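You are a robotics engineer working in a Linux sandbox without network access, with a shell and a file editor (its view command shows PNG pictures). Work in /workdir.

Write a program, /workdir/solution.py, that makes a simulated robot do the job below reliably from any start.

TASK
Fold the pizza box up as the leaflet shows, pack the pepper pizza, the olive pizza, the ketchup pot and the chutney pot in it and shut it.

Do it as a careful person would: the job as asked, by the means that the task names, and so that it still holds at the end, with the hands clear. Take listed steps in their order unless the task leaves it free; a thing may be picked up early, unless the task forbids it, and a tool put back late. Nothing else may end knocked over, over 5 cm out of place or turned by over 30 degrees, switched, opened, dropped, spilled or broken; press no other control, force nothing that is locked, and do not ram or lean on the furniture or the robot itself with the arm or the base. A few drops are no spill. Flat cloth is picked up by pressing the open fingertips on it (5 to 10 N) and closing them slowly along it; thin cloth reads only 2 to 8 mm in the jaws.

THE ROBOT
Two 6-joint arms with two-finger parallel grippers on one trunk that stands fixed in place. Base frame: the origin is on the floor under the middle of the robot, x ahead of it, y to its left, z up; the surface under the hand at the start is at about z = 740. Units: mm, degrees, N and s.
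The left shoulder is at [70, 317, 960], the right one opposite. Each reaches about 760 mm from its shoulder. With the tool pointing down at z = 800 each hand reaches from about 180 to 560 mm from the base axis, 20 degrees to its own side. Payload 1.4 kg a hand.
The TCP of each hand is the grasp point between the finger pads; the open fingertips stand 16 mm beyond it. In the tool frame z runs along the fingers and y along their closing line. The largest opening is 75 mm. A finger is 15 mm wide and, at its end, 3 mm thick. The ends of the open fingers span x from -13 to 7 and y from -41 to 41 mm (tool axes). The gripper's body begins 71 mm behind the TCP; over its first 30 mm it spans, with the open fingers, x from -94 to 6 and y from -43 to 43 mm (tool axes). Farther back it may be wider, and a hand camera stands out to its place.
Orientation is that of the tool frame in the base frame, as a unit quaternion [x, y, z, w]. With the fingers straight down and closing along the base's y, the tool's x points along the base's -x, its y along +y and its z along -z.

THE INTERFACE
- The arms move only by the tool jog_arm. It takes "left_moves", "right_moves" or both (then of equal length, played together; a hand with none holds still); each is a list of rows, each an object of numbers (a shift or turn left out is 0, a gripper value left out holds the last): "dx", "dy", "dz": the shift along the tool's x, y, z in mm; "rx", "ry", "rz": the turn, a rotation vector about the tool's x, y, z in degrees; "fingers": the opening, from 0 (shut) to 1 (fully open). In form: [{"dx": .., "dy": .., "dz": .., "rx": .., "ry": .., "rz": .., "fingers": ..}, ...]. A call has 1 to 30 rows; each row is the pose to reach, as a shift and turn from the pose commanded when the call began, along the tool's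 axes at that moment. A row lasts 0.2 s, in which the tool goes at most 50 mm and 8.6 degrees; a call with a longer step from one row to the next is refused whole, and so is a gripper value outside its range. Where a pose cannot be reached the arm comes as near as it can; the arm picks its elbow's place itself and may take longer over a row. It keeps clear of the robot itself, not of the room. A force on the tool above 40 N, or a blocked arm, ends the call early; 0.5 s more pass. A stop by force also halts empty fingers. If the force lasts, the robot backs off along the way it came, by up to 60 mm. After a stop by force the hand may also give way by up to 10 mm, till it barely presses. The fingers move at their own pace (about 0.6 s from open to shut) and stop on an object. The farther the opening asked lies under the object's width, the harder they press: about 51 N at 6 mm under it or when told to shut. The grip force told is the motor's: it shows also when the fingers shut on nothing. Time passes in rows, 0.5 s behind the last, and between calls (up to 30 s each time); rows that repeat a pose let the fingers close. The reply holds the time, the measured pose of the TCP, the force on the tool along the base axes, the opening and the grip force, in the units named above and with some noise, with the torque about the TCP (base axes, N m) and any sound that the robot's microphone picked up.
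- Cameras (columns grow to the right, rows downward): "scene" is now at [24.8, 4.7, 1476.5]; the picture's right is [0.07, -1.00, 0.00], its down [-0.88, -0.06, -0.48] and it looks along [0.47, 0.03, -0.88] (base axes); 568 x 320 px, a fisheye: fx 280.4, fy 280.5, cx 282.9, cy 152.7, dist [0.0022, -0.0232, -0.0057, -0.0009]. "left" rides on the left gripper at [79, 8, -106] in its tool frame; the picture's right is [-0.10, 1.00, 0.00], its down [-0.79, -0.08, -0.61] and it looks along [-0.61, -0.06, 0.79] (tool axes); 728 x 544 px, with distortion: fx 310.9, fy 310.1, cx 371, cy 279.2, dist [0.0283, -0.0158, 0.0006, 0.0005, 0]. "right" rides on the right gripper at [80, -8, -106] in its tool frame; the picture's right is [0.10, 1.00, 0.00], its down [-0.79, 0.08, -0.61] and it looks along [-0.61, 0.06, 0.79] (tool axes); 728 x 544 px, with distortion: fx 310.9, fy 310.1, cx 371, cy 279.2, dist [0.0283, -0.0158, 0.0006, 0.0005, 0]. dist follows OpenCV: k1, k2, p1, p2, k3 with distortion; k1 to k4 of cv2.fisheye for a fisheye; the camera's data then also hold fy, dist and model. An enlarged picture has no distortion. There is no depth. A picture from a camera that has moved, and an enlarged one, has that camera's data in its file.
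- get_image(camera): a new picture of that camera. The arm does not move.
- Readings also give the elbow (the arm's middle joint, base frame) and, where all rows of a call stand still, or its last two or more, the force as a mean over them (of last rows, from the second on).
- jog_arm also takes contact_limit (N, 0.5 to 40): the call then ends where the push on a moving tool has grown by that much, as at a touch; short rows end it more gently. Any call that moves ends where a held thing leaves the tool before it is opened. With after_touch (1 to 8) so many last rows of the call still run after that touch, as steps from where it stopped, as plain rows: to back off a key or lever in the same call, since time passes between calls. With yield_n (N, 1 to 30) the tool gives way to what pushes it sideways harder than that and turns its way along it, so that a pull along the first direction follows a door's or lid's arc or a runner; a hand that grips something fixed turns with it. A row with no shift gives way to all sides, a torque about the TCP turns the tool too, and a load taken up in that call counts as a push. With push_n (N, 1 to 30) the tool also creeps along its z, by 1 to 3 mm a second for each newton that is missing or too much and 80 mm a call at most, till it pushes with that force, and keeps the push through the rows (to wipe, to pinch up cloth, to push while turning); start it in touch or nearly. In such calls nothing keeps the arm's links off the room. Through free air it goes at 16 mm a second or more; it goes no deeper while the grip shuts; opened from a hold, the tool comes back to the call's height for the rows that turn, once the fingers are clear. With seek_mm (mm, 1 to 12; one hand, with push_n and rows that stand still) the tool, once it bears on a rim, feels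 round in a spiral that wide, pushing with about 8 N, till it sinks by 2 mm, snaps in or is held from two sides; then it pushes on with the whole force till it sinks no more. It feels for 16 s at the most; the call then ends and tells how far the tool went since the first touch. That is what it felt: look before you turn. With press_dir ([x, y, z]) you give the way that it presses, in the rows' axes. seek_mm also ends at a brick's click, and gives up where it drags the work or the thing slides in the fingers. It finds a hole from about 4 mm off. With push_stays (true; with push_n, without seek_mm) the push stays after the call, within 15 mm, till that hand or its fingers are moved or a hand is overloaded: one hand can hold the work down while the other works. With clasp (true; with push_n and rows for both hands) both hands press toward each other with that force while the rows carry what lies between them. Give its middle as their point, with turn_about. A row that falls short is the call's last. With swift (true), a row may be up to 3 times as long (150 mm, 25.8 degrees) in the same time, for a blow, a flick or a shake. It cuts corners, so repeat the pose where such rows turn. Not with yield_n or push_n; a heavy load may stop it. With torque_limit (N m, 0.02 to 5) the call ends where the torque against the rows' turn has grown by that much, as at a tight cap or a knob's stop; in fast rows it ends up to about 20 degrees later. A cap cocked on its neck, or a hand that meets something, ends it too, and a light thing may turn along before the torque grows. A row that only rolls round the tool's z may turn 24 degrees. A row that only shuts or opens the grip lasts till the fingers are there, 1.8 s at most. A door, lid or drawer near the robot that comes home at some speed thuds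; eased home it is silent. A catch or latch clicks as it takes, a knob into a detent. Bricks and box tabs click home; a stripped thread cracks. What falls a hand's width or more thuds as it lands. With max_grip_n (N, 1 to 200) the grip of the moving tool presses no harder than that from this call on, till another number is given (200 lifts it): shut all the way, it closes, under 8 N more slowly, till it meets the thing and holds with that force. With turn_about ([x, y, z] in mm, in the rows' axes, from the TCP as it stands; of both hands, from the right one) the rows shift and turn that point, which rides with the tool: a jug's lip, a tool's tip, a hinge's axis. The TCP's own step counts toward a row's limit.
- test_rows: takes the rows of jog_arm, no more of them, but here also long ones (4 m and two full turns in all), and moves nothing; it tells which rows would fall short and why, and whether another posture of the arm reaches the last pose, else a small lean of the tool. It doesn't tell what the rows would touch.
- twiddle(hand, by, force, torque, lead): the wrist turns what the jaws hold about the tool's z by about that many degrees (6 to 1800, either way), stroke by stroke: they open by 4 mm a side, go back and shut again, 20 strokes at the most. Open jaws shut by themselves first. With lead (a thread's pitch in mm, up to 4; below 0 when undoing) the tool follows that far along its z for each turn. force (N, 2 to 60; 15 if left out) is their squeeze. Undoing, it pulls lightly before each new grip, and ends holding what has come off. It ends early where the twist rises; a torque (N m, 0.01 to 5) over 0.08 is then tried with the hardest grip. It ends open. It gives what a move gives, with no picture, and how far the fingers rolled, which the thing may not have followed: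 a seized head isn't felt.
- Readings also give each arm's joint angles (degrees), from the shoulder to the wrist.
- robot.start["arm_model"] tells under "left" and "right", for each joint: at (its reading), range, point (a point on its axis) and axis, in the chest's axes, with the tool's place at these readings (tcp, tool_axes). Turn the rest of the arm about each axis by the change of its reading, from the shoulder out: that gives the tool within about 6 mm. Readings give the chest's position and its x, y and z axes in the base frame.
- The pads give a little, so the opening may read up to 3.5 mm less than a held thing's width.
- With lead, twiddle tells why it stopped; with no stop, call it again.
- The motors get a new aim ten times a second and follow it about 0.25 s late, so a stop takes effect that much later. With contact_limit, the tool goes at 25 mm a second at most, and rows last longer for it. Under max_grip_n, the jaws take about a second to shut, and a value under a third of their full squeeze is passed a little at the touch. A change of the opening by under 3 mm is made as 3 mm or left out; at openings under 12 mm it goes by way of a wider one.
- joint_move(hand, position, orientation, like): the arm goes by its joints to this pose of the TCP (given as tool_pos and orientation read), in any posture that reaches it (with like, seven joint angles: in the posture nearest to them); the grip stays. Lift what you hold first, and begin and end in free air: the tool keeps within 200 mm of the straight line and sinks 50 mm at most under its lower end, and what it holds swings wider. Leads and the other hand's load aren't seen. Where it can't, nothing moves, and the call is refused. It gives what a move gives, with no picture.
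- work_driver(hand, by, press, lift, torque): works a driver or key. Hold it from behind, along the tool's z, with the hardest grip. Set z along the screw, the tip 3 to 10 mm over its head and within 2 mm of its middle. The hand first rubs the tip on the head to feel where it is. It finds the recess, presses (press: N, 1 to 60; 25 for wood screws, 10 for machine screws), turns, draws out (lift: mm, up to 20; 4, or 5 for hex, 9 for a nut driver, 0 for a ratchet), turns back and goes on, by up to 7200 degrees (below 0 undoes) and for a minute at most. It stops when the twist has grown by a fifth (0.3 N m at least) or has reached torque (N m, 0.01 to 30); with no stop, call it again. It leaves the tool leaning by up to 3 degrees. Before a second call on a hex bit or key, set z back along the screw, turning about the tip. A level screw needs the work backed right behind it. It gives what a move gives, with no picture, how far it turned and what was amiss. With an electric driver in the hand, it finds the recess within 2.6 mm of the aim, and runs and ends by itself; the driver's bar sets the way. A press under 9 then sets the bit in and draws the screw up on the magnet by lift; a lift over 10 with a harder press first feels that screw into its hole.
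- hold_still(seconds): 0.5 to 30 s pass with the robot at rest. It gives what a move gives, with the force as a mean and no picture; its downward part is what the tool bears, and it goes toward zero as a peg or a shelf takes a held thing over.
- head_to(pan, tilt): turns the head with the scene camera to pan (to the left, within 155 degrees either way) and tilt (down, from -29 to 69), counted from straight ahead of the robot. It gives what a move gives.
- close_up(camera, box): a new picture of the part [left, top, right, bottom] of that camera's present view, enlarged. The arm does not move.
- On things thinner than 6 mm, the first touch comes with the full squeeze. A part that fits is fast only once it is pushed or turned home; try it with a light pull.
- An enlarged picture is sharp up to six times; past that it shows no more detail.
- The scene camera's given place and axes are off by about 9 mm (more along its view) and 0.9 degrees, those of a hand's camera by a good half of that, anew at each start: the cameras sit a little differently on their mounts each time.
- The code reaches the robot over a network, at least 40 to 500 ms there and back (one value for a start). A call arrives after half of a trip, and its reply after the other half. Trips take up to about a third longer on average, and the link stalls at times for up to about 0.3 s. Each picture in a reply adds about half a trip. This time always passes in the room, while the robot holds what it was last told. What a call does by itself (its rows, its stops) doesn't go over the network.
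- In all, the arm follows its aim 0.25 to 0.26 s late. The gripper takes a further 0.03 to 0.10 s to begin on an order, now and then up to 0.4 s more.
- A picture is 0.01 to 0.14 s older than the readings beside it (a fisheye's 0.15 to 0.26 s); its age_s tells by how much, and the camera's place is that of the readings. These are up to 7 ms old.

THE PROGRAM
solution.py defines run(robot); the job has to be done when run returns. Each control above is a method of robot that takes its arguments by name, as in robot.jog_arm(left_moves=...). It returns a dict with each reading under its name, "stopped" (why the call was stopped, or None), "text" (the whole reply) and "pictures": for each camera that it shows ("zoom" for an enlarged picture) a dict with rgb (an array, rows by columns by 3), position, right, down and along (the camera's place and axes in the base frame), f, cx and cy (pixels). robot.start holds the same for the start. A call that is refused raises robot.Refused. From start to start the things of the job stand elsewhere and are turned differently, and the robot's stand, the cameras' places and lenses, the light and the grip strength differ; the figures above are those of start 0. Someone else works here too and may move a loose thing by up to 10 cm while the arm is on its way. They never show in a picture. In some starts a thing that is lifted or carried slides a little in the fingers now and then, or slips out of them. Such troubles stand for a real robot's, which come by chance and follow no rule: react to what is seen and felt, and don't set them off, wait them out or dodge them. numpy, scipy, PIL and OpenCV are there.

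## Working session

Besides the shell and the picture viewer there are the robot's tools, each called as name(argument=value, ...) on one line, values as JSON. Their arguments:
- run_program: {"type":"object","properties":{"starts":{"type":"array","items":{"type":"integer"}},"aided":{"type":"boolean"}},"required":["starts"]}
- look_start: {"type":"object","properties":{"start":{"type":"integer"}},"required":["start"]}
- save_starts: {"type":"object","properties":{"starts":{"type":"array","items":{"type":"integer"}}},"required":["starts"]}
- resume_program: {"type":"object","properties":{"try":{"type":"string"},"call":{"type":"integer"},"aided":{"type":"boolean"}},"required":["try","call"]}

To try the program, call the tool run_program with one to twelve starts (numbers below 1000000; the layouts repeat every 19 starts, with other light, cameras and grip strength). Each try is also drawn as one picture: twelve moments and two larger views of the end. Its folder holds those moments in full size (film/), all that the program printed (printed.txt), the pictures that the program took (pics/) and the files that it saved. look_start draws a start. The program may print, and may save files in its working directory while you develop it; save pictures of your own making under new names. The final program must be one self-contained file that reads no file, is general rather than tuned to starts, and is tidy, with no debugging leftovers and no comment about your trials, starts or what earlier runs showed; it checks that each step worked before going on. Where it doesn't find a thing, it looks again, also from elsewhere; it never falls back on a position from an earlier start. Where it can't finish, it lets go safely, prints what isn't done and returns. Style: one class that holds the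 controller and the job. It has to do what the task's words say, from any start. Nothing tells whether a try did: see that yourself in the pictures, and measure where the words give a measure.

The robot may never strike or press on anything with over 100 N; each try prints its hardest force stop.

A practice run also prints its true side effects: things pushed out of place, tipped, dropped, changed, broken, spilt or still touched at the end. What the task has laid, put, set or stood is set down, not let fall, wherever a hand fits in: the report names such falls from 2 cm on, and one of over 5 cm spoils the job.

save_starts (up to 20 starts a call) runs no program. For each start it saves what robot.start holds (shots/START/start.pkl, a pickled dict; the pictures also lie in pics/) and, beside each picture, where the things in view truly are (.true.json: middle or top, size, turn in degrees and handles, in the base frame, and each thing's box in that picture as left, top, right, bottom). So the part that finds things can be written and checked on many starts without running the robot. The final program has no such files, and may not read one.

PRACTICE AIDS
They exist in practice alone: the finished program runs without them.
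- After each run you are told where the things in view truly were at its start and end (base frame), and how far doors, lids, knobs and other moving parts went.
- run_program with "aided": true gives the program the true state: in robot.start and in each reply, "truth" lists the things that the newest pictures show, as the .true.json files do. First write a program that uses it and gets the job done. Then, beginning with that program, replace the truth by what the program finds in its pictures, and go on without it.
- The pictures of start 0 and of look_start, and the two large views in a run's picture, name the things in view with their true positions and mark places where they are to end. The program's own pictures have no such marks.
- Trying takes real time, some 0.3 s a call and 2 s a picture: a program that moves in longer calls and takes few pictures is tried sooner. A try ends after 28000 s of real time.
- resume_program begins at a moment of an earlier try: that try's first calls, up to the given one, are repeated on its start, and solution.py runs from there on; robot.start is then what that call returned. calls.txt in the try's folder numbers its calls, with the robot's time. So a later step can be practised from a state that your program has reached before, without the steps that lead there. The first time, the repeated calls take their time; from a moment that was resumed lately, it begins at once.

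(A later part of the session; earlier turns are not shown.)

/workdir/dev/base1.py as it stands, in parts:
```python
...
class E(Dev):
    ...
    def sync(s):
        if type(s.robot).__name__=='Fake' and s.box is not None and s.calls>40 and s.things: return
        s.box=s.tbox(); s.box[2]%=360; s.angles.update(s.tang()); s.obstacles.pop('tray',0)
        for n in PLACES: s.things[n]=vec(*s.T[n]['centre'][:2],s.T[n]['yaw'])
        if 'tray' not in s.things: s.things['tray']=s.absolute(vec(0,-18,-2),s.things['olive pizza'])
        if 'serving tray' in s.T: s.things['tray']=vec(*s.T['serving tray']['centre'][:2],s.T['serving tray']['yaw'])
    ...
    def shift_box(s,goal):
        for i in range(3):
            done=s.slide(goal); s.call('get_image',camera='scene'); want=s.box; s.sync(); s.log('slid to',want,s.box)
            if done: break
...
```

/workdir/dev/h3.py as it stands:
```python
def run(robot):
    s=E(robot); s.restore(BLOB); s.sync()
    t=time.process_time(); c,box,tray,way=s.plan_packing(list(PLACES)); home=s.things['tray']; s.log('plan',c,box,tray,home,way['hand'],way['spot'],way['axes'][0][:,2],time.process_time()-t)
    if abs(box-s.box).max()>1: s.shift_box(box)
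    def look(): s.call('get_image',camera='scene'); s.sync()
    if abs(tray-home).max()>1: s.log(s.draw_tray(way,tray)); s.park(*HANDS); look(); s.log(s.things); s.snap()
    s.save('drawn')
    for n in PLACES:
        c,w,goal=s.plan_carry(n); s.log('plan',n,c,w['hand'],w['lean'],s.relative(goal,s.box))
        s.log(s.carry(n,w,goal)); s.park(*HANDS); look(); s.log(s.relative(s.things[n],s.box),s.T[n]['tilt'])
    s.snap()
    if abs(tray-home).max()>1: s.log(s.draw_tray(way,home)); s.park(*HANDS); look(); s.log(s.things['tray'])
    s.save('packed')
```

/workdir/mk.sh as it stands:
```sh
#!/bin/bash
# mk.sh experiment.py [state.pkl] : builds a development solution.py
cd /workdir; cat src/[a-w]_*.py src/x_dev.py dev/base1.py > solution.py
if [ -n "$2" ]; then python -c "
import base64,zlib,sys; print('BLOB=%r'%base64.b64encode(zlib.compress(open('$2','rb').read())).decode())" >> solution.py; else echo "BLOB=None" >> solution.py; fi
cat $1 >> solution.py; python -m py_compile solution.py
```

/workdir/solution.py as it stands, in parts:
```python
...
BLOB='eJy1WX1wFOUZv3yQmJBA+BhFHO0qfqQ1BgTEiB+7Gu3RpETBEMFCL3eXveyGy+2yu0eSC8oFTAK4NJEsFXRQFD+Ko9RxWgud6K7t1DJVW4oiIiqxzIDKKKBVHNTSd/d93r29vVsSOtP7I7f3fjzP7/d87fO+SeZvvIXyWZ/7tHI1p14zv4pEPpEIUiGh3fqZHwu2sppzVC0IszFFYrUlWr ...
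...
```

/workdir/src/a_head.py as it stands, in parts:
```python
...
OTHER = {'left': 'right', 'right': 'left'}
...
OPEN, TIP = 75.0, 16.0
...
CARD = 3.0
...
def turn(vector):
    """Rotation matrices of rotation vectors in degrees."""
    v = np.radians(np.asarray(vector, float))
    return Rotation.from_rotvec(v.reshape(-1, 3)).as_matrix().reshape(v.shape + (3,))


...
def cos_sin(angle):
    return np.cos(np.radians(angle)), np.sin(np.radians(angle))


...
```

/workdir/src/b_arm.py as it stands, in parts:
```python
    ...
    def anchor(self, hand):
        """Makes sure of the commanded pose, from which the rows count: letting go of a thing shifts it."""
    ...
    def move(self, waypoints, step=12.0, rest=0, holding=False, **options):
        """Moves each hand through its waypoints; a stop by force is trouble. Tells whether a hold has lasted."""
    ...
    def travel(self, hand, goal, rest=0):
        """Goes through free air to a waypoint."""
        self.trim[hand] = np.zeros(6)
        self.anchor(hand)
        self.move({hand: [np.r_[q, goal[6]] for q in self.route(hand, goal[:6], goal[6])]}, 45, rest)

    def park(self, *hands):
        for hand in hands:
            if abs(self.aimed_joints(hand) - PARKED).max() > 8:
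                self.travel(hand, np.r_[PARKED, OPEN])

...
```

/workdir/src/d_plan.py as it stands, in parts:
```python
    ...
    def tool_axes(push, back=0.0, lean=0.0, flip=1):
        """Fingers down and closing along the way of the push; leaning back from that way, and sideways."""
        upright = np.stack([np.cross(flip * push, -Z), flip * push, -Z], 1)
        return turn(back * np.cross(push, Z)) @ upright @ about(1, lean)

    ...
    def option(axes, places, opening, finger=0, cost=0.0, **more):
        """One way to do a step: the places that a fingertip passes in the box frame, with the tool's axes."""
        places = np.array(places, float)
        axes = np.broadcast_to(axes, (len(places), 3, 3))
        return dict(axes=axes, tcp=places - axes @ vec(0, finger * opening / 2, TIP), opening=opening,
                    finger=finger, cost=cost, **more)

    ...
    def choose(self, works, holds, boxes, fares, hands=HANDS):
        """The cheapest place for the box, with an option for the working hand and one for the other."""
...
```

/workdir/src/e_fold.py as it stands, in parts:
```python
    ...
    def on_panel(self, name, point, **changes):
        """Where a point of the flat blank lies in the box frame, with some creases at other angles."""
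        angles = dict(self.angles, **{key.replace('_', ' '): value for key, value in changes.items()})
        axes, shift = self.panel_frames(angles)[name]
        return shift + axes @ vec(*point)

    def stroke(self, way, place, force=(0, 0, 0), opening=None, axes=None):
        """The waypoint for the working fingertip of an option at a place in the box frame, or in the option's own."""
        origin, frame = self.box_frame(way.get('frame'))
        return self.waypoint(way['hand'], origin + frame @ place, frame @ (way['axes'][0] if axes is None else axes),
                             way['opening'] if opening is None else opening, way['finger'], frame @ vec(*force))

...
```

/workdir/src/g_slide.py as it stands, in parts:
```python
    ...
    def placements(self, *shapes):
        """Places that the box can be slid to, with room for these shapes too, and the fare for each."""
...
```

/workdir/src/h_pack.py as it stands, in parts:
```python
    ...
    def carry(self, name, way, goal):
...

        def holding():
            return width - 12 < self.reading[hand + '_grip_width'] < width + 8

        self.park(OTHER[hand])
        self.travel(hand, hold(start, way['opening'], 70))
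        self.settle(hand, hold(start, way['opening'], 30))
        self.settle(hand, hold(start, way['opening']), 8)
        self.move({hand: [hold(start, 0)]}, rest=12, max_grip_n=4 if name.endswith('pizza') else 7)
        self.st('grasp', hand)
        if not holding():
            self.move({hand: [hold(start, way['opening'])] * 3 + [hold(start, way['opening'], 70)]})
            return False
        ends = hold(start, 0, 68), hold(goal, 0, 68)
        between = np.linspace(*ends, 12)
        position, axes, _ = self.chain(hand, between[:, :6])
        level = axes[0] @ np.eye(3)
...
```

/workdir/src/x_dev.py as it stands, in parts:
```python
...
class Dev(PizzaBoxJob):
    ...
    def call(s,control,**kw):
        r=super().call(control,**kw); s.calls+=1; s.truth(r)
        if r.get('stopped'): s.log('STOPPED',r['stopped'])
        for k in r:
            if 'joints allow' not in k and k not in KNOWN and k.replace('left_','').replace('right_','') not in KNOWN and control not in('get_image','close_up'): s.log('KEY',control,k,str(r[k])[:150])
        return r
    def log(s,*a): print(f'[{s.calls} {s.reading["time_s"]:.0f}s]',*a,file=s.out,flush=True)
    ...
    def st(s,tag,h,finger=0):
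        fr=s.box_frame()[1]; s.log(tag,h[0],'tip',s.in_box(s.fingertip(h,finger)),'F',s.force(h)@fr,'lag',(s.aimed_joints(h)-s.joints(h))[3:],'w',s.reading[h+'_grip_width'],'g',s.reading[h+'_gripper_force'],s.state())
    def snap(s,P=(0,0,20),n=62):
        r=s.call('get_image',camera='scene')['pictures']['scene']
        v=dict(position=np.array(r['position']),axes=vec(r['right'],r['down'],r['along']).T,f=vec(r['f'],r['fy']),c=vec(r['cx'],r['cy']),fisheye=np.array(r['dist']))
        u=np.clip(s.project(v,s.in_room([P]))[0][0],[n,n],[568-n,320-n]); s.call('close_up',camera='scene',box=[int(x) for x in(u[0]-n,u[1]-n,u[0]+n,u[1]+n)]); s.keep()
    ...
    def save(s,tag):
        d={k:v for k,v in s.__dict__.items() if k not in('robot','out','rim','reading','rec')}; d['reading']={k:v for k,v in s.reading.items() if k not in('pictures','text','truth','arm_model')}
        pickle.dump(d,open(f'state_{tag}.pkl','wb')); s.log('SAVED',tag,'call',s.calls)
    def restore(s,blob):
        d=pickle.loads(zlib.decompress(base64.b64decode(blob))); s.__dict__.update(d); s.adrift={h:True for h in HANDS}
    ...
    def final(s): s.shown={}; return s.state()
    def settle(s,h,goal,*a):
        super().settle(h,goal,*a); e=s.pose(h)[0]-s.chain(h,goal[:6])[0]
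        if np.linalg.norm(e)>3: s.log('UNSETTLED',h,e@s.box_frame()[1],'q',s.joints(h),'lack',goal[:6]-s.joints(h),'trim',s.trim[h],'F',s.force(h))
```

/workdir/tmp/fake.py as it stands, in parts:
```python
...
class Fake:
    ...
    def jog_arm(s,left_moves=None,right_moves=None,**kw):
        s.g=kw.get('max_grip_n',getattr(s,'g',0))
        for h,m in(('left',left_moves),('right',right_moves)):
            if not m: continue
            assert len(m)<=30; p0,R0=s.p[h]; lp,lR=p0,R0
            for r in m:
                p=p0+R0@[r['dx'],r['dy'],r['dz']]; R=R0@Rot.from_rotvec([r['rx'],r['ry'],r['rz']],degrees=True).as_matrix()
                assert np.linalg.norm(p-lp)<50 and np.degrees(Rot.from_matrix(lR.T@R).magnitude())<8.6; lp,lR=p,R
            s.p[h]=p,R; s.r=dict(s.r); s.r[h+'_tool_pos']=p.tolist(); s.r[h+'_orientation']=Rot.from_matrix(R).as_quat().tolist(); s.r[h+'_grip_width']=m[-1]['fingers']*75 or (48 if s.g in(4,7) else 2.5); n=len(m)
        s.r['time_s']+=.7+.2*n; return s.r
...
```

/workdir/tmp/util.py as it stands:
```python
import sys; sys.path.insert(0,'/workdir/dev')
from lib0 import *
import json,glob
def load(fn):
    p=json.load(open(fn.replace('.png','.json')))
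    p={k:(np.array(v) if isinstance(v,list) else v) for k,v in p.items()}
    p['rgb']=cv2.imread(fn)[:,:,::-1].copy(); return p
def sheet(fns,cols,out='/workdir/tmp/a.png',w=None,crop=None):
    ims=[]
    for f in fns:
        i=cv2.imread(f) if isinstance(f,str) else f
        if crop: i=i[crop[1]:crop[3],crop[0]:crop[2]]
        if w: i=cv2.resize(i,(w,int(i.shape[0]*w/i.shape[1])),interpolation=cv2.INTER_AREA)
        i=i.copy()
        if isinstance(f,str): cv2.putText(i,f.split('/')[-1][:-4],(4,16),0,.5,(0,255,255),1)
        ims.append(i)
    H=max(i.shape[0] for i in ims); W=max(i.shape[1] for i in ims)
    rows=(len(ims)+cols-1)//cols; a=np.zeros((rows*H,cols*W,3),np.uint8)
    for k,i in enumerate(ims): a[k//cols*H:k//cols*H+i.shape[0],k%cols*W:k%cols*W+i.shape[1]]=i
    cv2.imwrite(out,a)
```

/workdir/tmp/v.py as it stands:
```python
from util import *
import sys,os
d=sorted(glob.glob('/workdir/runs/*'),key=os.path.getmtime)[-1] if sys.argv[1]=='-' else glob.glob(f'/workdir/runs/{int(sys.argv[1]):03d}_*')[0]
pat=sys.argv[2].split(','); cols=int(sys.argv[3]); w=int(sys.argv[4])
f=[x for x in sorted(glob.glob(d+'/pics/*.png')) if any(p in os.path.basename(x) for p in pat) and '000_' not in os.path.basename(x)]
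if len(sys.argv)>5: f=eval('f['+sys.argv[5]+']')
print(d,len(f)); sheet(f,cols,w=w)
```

```bash
cd /workdir && tmp/l 43 | grep -v lack | cut -c1-170; grep lack runs/043_start8/log.txt | sed -n 8,34p | cut -c1-120; python tmp/v.py 43 zoom,scene 3 420 "-5:"
```

```text
725 plan 7.325562762184868 [340 -15 136] [569 181 -180] [719 91 -180] left [45 -148 8.7] [-0.5 0 -0.8] 1.503647269
740 slid l [99.9 -57.1 32.4] F [-2.8 -0.9 4.5] w 2.4 g 25.6 box[347 -9 136]
742 slid to [340 -15 136] [347 -9 136]
754 rim l [-61.5 -405.8 5.3] F [-4.3 -3.2 1] w 2.4 g 36.0
757 True
760 {'pepper pizza': ([573., 70., 178]), 'olive pizza': ([572., 156., -177]), 'ketchup pot': ([609., 264., -179]), 'chutney pot': ([533., 263., -179]), 'tray': ([572., 17
762 SAVED drawn call 762
762 plan pepper pizza 1.5373883119812424 left -30 [-30 42 0]
769 grasp l [-113 -217.7 12] F [-1.3 0.6 3.2] w 42.7 g 6.0
776 set l [-30.9 41.5 14.4] F [6.3 -0 9.4] w 42.7 g 5.4
779 True
781 [-21.3 37.9 -1] 0
781 plan olive pizza 0.7375395755828923 left -20 [-30 -34 0]
788 grasp l [-49.2 -276.6 9.9] F [-0.6 -0.6 1.6] w 43.2 g 5.4
791 set l [-30 -35.6 11.2] F [4.7 -0.6 8.4] w 43.2 g 5.5
794 True
796 [-25.4 -38.5 0] 0
796 plan ketchup pot 0.6815347739966133 left -20 [60 42 0]
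808 grasp l [-3.6 -380.9 22.1] F [2.7 2.6 1.3] w 44.0 g 8.8
813 set l [52.6 44 17.7] F [1 0.1 5.6] w 43.2 g 2.4
816 True
818 [69.8 29.9 -3] 0
818 plan chutney pot 0.14754947019650488 left 0 [60 -34 330]
828 grasp l [53.9 -325.3 15.7] F [-6.9 -5.7 2.5] w 44.0 g 5.8
834 set l [61.2 -34.8 19.6] F [1.5 -0.1 2.4] w 44.0 g 6.1
837 True
839 [60.9 -37.1 -34] 0
848 rim l [99.4 -360.3 8.4] F [4.7 3.9 2.2] w 2.4 g 36.2
851 True
854 [718 84 178]
854 SAVED packed call 854

[739 1351s]   lack [-0.1  0.   0.   0.1 -0.8  0. ] trim [ 0.1  0.1  0.2  0.3 -3.   0.4] e 2.2
[745 1361s]   lack [ 0.  -0.1  1.2 -1.7 -0.3  0.6] trim [0. 0. 0. 0. 0. 0.] e 3.9
[746 1362s]   lack [-0.1 -0.3 -0.2  0.2 -0.3 -0.1] trim [ 0.  -0.1  0.9 -1.4 -0.3  0.5] e 4.3
[747 1363s]   lack [-0.   0.  -0.7  1.  -0.2 -0. ] trim [-0.1 -0.4  0.8 -1.2 -0.5  0.5] e 2.3
[748 1364s]   lack [ 0.  -0.2  0.4  0.3  0.1 -0.2] trim [-0.1 -0.3  0.2 -0.4 -0.6  0.4] e 2.3
[749 1364s]   lack [ 0.   0.3  0.4  0.2  0.2 -0.1] trim [-0.1 -0.5  0.6 -0.2 -0.5  0.3] e 6.3
[750 1365s]   lack [-0.1  0.2 -0.7 -0.2  0.1 -0.2] trim [-0.  -0.3  0.9 -0.  -0.3  0.2] e 4.5
[752 1368s]   lack [ 0.   0.5 -0.2 -0.6  0.2 -0.1] trim [-0.1 -0.1  0.3 -0.2 -0.2  0.1] e 3.7
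[753 1368s]   lack [ 0.  -0.1  0.2 -0.4  0.1 -0.2] trim [-0.   0.3  0.2 -0.7 -0.   0. ] e 0.7
[765 1393s]   lack [-0.1  0.1  0.8 -1.7  0.5  0.1] trim [0. 0. 0. 0. 0. 0.] e 4.3
[766 1394s]   lack [-0.1  0.1 -0.   0.1  0.1  0.1] trim [-0.1  0.1  0.7 -1.3  0.4  0. ] e 1.3
[767 1396s]   lack [ 0.   0.3 -0.7  0.5  0.1 -0. ] trim [-0.1  0.1  0.7 -1.3  0.4  0. ] e 1.5
[768 1396s]   lack [ 0.   0.  -0.4  0.7  0.   0. ] trim [-0.   0.3  0.1 -1.   0.5  0. ] e 1.2
[771 1408s]   lack [-0.1 -0.1  0.2 -0.5 -0.9 -0.3] trim [-0.   0.3  0.1 -1.   0.5  0. ] e 2.3
[772 1409s]   lack [ 0.  -0.2 -0.1  0.5 -0.4 -0.2] trim [-0.1  0.2  0.2 -1.4 -0.3 -0.2] e 1.9
[773 1410s]   lack [-0.  -0.2  0.1  0.4  0.1  0. ] trim [-0.1  0.1  0.1 -1.  -0.6 -0.4] e 2.0
[774 1410s]   lack [-0.  -0.  -0.4  0.6  0.  -0. ] trim [-0.1 -0.1  0.2 -0.6 -0.5 -0.4] e 1.5
[775 1411s]   lack [ 0.1 -0.1 -0.2  0.5  0.   0. ] trim [-0.1 -0.1 -0.1 -0.1 -0.5 -0.4] e 1.3
[784 1431s]   lack [ 0.   0.2  0.4 -1.1  0.2  0.4] trim [0. 0. 0. 0. 0. 0.] e 3.5
[785 1432s]   lack [ 0.   0.1 -0.2  0.3  0.3  0.4] trim [ 0.   0.1  0.3 -0.9  0.2  0.3] e 0.7
[786 1433s]   lack [-0.   0.4 -0.6  0.2  0.2  0. ] trim [ 0.   0.1  0.3 -0.9  0.2  0.3] e 1.5
[787 1434s]   lack [ 0.   0.1 -0.3  0.5  0.2 -0.1] trim [ 0.   0.4 -0.2 -0.7  0.3  0.3] e 1.0
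[790 1446s]   lack [ 0.1 -0.4  0.6 -0.6 -0.5 -0.7] trim [ 0.   0.4 -0.2 -0.7  0.3  0.3] e 1.5
[799 1465s]   lack [-0.1 -0.   0.3 -1.1 -0.3 -0.3] trim [0. 0. 0. 0. 0. 0.] e 3.5
[800 1466s]   lack [-0.1 -0.1 -0.   0.2 -0.3 -0.2] trim [-0.1 -0.   0.3 -0.9 -0.2 -0.3] e 0.7
[801 1468s]   lack [-0.   0.1  0.2 -0.2 -0.3 -0.1] trim [-0.1 -0.   0.3 -0.9 -0.2 -0.3] e 2.2
[802 1468s]   lack [-0.  -0.3  0.4  0.3 -0.2 -0.1] trim [-0.1  0.1  0.4 -1.1 -0.4 -0.3] e 2.3
/workdir/runs/043_start8 5
```

View /workdir/tmp/a.png

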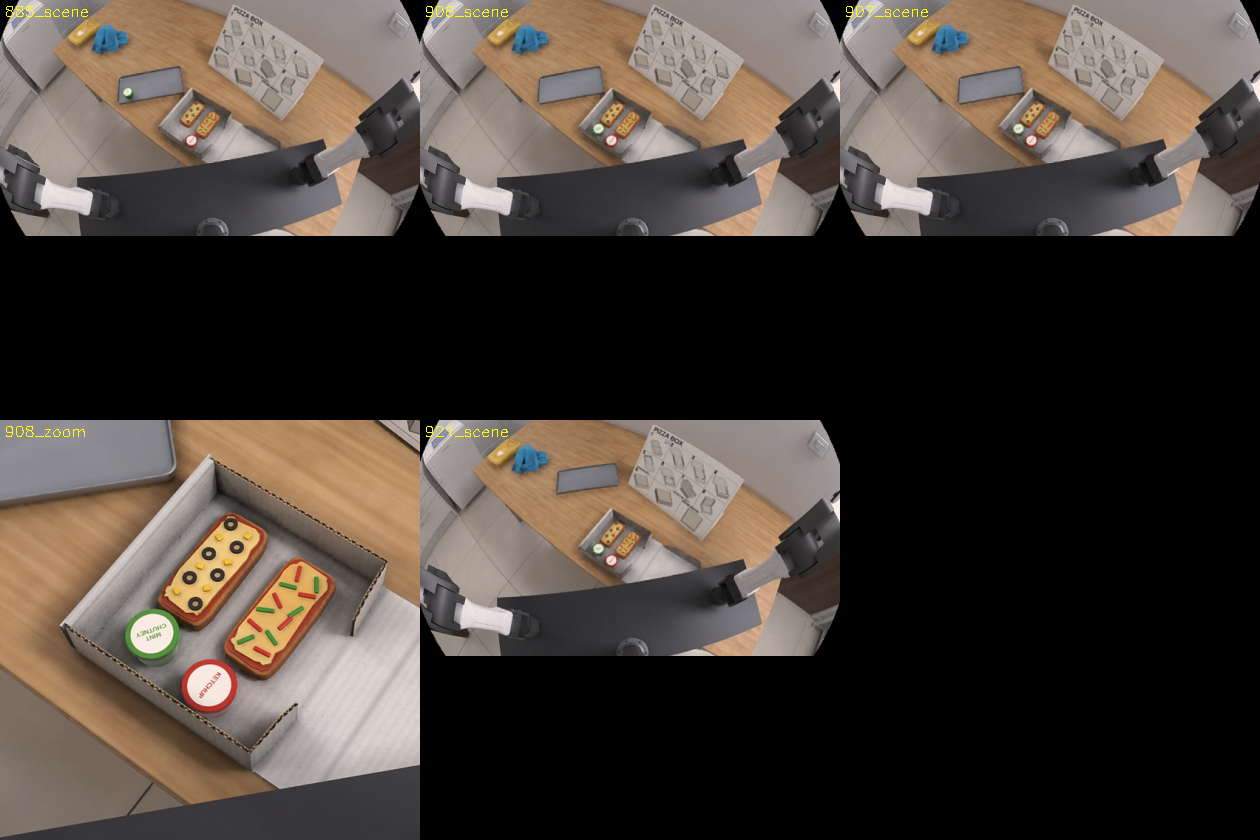

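```bash
cd /workdir
sed -i "s/max_grip_n=4 if name.endswith('pizza') else 7/max_grip_n=3 if name.endswith('pizza') else 6/; s/return width - 12 </return width - 15 </" src/h_pack.py; sed -i 's/s.g in(4,7)/s.g in(3,6)/' tmp/fake.py
sed -i "s/    def trace(s,h,l,e): .*/    def trace(s,h,l,e): pass/" src/x_dev.py
cat > src/i_shut.py <<'E'

    # ---------------------------------------------------------------- shutting

    @staticmethod
    def lid_angles(swing):
        """The two creases behind the lid share its swing."""
        wall = np.interp(swing, [0, 90, 150, 180], [0, 45, 86, 90])
        return {'back wall': wall, 'lid': swing - wall}

    def flap_pose(self, way, swing):
        """The place between the fingertips and the tool's axes that hold the flap."""
        start = self.angles['flap']
        flap = start - 0.5 * swing
        place = self.on_panel('flap', (way['x'], 329.5 + 18, CARD / 2), flap=flap, **self.lid_angles(swing))
        return place, self.tool_axes(-Y, 90 - swing - flap, way['lean'], way['flip'])

    def hook_pose(self, way, swing):
        """The place of the outer fingertip and the tool's axes that push the lid by its far corner."""
        back = np.interp(swing, [15, 90, 135, 168, 180], [way['back'], 12, 0, -30, -30])
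        axes = self.tool_axes(-Y, back, way['lean'], way['flip'])
        corner, ahead = (self.on_panel('lid', (way['x'], y, 0), **self.lid_angles(swing)) for y in (331, 332))
        slant = max(back + swing - 90, 0)
        c, s = cos_sin(slant)
        along = turn(-slant * X) @ self.tool_axes(-Y, back)[:, 2] if slant == 0 else corner - ahead
        return corner + np.interp(swing, [15, 90, 135], [16, 24, 22]) * along, axes

    def shut_options(self):
        options = []
        for x, lean, flip, back in itertools.product((-30, 0, 30), range(-36, 37, 12), (1, -1), (40, 28)):
            way = dict(x=x, lean=lean, flip=flip, back=back)
            poses = [self.flap_pose(way, swing) for swing in (0, 75)] + [self.hook_pose(way, swing) for swing in (15, 60, 100, 135, 168, 180)]
            places, axes = zip(*poses)
            options.append(self.option(np.array([axes[0], *axes]), [places[0] + 60 * Z, *places], OPEN, -flip,
                                       (lean / 45) ** 2 + abs(x) / 100 + (40 - back) / 30, **way))
        return options

    def crease_lid(self, way):
        """Lifts the lid by its flap, so that it stays off the table."""
        hand = way['hand']

        def hold(swing, opening, height=0.0):
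            place, axes = self.flap_pose(way, swing)
            return self.stroke(dict(way, finger=0), place + height * Z, opening=opening, axes=axes)

        self.travel(hand, hold(0, 40, 60))
        self.settle(hand, hold(0, 40, 32))
        self.move({hand: [hold(0, 40), hold(0, 0)]}, 10, rest=4, max_grip_n=25)
        self.st('grip', hand)
        self.move({hand: [hold(swing, 0) for swing in np.linspace(0, 80, 17)]}, 14)
        self.call('hold_still', seconds=10)
        self.show('up', hand)
        self.move({hand: [hold(swing, 0) for swing in np.linspace(80, 16, 13)] + [hold(16, 40)] * 3 + [hold(16, 40, 50)]}, 20)
        self.show('rest', hand)

    def shut_lid(self, way):
        hand = way['hand']

        def push(swing, opening=OPEN, asked=None, shift=(0, 0, 0), press=0.0):
            place, axes = self.hook_pose(way, swing)
            row = self.stroke(way, place + shift, -press * Z, opening, axes)
            return np.r_[row[:6], opening if asked is None else asked]

        swing = self.angles['back wall'] + self.angles['lid']
        self.travel(hand, push(swing, shift=(0, 25, 70)))
        self.settle(hand, push(swing, shift=(0, 25, 0)))
        self.move({hand: [push(swing)]}, 8)
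        for end in (40, 70, 100, 120, 135, 150):
            self.move({hand: [push(angle) for angle in np.linspace(swing, end, 6)]}, 12)
            swing = end
            self.show(f'swing {end}', hand, way['finger'])
        self.move({hand: [push(150, 50), push(150, 34), push(150, 28, 0)]}, 6, rest=8, max_grip_n=5)
        self.show('tucked', hand, way['finger'])
        self.snap()
        for end in (158, 164, 168, 172):
            width = self.reading[hand + '_grip_width']
            self.move({hand: [push(angle, width, 0) for angle in np.linspace(swing, end, 3)]}, 5)
            swing = end
            self.show(f'swing {end}', hand, way['finger'])
        self.snap()
        self.move({hand: [push(172, opening) for opening in (35, 45, 55, 65, OPEN)]}, 8, max_grip_n=200)
        self.anchor(hand)
        self.show('opened', hand, way['finger'])
E
cat >> src/x_dev.py <<'E'
    def show(s,*a): s.call('get_image',camera='scene'); s.st(*a)
E
cat > dev/h4.py <<'E'
def run(robot):
    s=E(robot); s.restore(BLOB); s.sync()
    o=s.shut_options(); sh=[{**s.angles,**s.lid_angles(a)} for a in(30,60,90)]
    b,f=s.placements(*sh); r=s.choose(o,None,b,f); s.log('plan',r[:2],{k:r[2][k] for k in('hand','x','lean','flip','back')})
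    if abs(r[1]-s.box).max()>1: s.shift_box(r[1])
    r=s.choose(o,None,s.box[None],np.zeros(1)); w=r[2]; s.log('plan',r[:2],{k:r[2][k] for k in('hand','x','lean','flip','back')})
    s.park(OTHER[w['hand']]); s.w=w
    s.crease_lid(w); s.sync(); s.save('creased')
    s.shut_lid(w); s.save('opened')
    print(s.final())
E
./mk.sh dev/h4.py runs/043_start8/state_packed.pkl; cd tmp; python fake.py 8 >/dev/null; cut -c1-160 fk/log.txt
```

```text
[854 1566s] plan (np.float64(3.468822509939086), array([467., 111., 151.])) {'hand': 'left', 'x': -30, 'lean': -36, 'flip': 1, 'back': 28}
[863 1583s] slid l tip [101.1 -54.6  31.7] F [ 0.7 -4.1  3.5] lag [ 0.   0.1 -0. ] w 2.5 g 0.0  box[347.  -9. 136.]
[865 1585s] slid to [467. 111. 151.] [467. 111. 151.]
[865 1585s] plan (np.float64(1.3400000000000003), array([467., 111., 151.])) {'hand': 'left', 'x': -30, 'lean': -36, 'flip': 1, 'back': 28}
[870 1592s] grip l tip [-30.  332.   19.3] F [ 0.7 -4.1  3.5] lag [ 0.  0. -0.] w 2.5 g 0.0  box[347.  -9. 136.]
[874 1600s] up l tip [-30.  157.2 229. ] F [ 0.7 -4.1  3.5] lag [ 0.  0. -0.] w 2.5 g 0.0  box[347.  -9. 136.]
[876 1605s] rest l tip [-30.  321.9 126.9] F [ 0.7 -4.1  3.5] lag [ 0.  0. -0.] w 40.0 g 0.0  box[347.  -9. 136.]
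[876 1605s] SAVED creased call 876
[883 1613s] swing 40 l tip [-30.  278.6 118.7] F [ 0.7 -4.1  3.5] lag [ 0. -0.  0.] w 75.0 g 0.0  box[347.  -9. 136.]
[885 1616s] swing 70 l tip [-30.  196.  181.9] F [ 0.7 -4.1  3.5] lag [-0.  0.  0.] w 75.0 g 0.0  box[347.  -9. 136.]
[887 1619s] swing 100 l tip [-30.  101.1 199.5] F [ 0.7 -4.1  3.5] lag [ 0. -0. -0.] w 75.0 g 0.0  box[347.  -9. 136.]
[889 1622s] swing 120 l tip [-30.   37.9 187.8] F [ 0.7 -4.1  3.5] lag [ 0. -0. -0.] w 75.0 g 0.0  box[347.  -9. 136.]
[891 1624s] swing 135 l tip [-30.   -4.8 165.9] F [ 0.7 -4.1  3.5] lag [-0. -0. -0.] w 75.0 g 0.0  box[347.  -9. 136.]
[893 1626s] swing 150 l tip [-30.  -39.7 133.9] F [ 0.7 -4.1  3.5] lag [ 0. -0.  0.] w 75.0 g 0.0  box[347.  -9. 136.]
[895 1629s] tucked l tip [-30.  -52.1 130.9] F [ 0.7 -4.1  3.5] lag [ 0.  0. -0.] w 2.5 g 0.0  box[347.  -9. 136.]
[899 1632s] swing 158 l tip [-30.  -50.8 113.7] F [ 0.7 -4.1  3.5] lag [ 0. -0. -0.] w 2.5 g 0.0  box[347.  -9. 136.]
[901 1633s] swing 164 l tip [-30.  -57.1  97.7] F [ 0.7 -4.1  3.5] lag [0. 0. 0.] w 2.5 g 0.0  box[347.  -9. 136.]
[903 1635s] swing 168 l tip [-30.  -60.4  86.8] F [ 0.7 -4.1  3.5] lag [ 0. -0.  0.] w 2.5 g 0.0  box[347.  -9. 136.]
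[905 1637s] swing 172 l tip [-30.  -63.   75.7] F [ 0.7 -4.1  3.5] lag [ 0. -0. -0.] w 2.5 g 0.0  box[347.  -9. 136.]
[910 1639s] opened l tip [-30.  -63.   75.7] F [ 0.7 -4.1  3.5] lag [0. 0. 0.] w 75.0 g 0.0  box[347.  -9. 136.]
[910 1639s] SAVED opened call 910
```

resume_program(try="043_start8", call=854, aided=true)

```text
start 8: the program crashed; ended at 1632 s after 31 calls; force stops 1, the hardest at 44 N; side effects: none; picture: runs/044_start8/film.png
truly, at the start (base frame, mm): pizza box middle [340.0, -9.0, 741.0], turned 137.0 degrees; pepper pizza middle [720.0, -13.0, 755.0], turned 178.0 degrees; pizza box inside top [338.0, -10.0, 743.0], turned 137.0 degrees; olive pizza middle [719.0, 73.0, 755.0], turned -178.0 degrees; ketchup pot middle [757.0, 181.0, 760.0], turned -180.0 degrees; chutney pot middle [681.0, 181.0, 760.0], turned -180.0 degrees; pizza box back wall middle [256.0, -98.0, 741.0], turned to -0.0 degrees (shut 90.0, open 0.0); pizza box left back ear middle [349.0, -184.0, 741.0], turned to 0.0 degrees (shut 90.0, open 0.0); pizza box left side middle [432.0, -96.0, 741.0], turned to 0.0 degrees (shut 90.0, open 0.0); pizza box lid middle [177.0, -183.0, 741.0], turned to 0.0 degrees (shut 90.0, open 0.0); pizza box left lid wing middle [259.0, -265.0, 741.0], turned to 0.0 degrees (shut 90.0, open 0.0); pizza box right front ear middle [331.0, 167.0, 741.0], turned to -0.0 degrees (shut 90.0, open 0.0); pizza box right back ear middle [164.0, -11.0, 741.0], turned to 0.0 degrees (shut 90.0, open 0.0); pizza box right side middle [247.0, 77.0, 741.0], turned to 0.0 degrees (shut 90.0, open 0.0); pizza box right lid wing middle [89.0, -106.0, 741.0], turned to 0.0 degrees (shut 90.0, open 0.0); box leaflet middle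 [530.0, -304.0, 873.0], turned -144.0 degrees
truly, at the end (base frame, mm): pizza box middle [477.0, 110.0, 741.0], turned 149.0 degrees; pepper pizza middle [481.0, 76.0, 754.0], turned 148.0 degrees; pizza box inside top [476.0, 109.0, 743.0], turned 149.0 degrees; olive pizza middle [524.0, 136.0, 754.0], turned 149.0 degrees; ketchup pot middle [428.0, 165.0, 759.0], turned 141.0 degrees; chutney pot middle [460.0, 197.0, 759.0], turned 115.0 degrees; pizza box lid middle [353.0, -94.0, 741.0], turned to -0.0 degrees (shut 90.0, open 0.0); pizza box left lid wing middle [436.0, -148.0, 761.0], turned to 85.5 degrees (shut 90.0, open 0.0); pizza box back wall middle [414.0, 6.0, 741.0], turned to 0.0 degrees (shut 90.0, open 0.0); pizza box left back ear middle [490.0, -9.0, 766.0], turned to 85.8 degrees (shut 90.0, open 0.0); box leaflet middle [530.0, -304.0, 873.0], turned -144.0 degrees; pizza box right back ear middle [364.0, 66.0, 767.0], turned to 84.6 degrees (shut 90.0, open 0.0); pizza box left side middle [563.0, 58.0, 767.0], turned to 91.4 degrees (shut 90.0, open 0.0); pizza box right side middle [390.0, 163.0, 767.0], turned to 89.9 degrees (shut 90.0, open 0.0); pizza box inner wall middle [523.0, 187.0, 768.0], turned to 97.9 degrees (shut 90.0, open 0.0); pizza box wall top middle [525.0, 190.0, 792.0], turned to 81.2 degrees (shut 90.0, open 0.0)
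truly, parts that move: pizza box back wall turns from 90 (shut) to 0 (open) degrees: -0 at the start, -0.1 to 10.4 on the way, 0 at the end; pizza box left back ear turns from 90 (shut) to 0 (open) degrees: 0 at the start, 0 to 85.8 on the way, 85.8 at the end; pizza box left side turns from 90 (shut) to 0 (open) degrees: 0 at the start, 0 to 91.4 on the way, 91.4 at the end; pizza box lid turns from 90 (shut) to 0 (open) degrees: 0 at the start, 0 to 9.4 on the way, -0 at the end; pizza box left lid wing turns from 90 (shut) to 0 (open) degrees: 0 at the start, 0 to 85.5 on the way, 85.5 at the end; pizza box right front ear turns from 90 (shut) to 0 (open) degrees: -0 at the start, -0 to 89.6 on the way, 89.6 at the end; pizza box right back ear turns from 90 (shut) to 0 (open) degrees: 0 at the start, 0 to 84.7 on the way, 84.6 at the end; pizza box right side turns from 90 (shut) to 0 (open) degrees: 0 at the start, 0 to 91.5 on the way, 89.9 at the end
Traceback (most recent call last):
  File "solution.py", line 1406, in run
    s.shut_lid(w); s.save('opened')
    ~~~~~~~~~~^^^
  File "solution.py", line 1276, in shut_lid
    self.settle(hand, push(swing, shift=(0, 25, 0)))
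    ~~~~~~~~~~~^^^^^^^^^^^^^^^^^^^^^^^^^^^^^^^^^^^^^
  File "solution.py", line 1335, in settle
    super().settle(h,goal,*a); e=s.pose(h)[0]-s.chain(h,goal[:6])[0]
    ~~~~~~~~~~~~~~^^^^^^^^^^^
  File "solution.py", line 321, in settle
    self.move({hand: [goal]})
    ~~~~~~~~~^^^^^^^^^^^^^^^^
  File "solution.py", line 300, in move
    raise Trouble(f'the arm was stopped: {stopped}')
<run_path>.Trouble: the arm was stopped: stopped in row 1 (left hand): the force on the tool passed its limit at 44 N (the readings are from after the stop); the commanded pose is now the measured one
```

```bash
cd /workdir && tmp/l 44 | cut -c1-170; python tmp/v.py 44 scene 2 568 "-2:"
```

```text
854 plan ((3.468822509939086), ([467., 111., 151])) {'hand': 'left', 'x': -30, 'lean': -36, 'flip': 1, 'back': 28}
861 slid l [100.9 -56.2 31.6] F [5.6 1 1.2] w 2.4 g 25.3 box[466 105 150] tilt1
863 slid to [467 111 151] [466 105 150]
863 plan ((1.34244228801058), ([466., 105., 150])) {'hand': 'left', 'x': -30, 'lean': -36, 'flip': 1, 'back': 28}
873 grip l [-29.4 331.4 20.2] F [-2.4 2.2 1.2] w 2.4 g 24.5 box[468 109 150]
877 up l [-28.9 156.9 225.6] F [-5 1.9 0.1] w 2.4 g 25.0 BW=10 L=9 box[519 199 150] tilt20
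879 rest l [-29.9 324.4 122.1] F [-1.8 -0.1 -4.2] w 40.5 g 0.0 BW=0 L=-0 F=78 box[477 110 149]
879 SAVED creased call 879
885 STOPPED stopped in row 1 (left hand): the force on the tool passed its limit at 44 N (the readings are from after the stop)
885 KEY jog_arm stops so far 1, the hardest at 44 N
885 KEY jog_arm stopped in row 1 (left hand) the force on the tool passed its limit at 44 N (the readings are from after the stop)

/workdir/runs/044_start8 2
```

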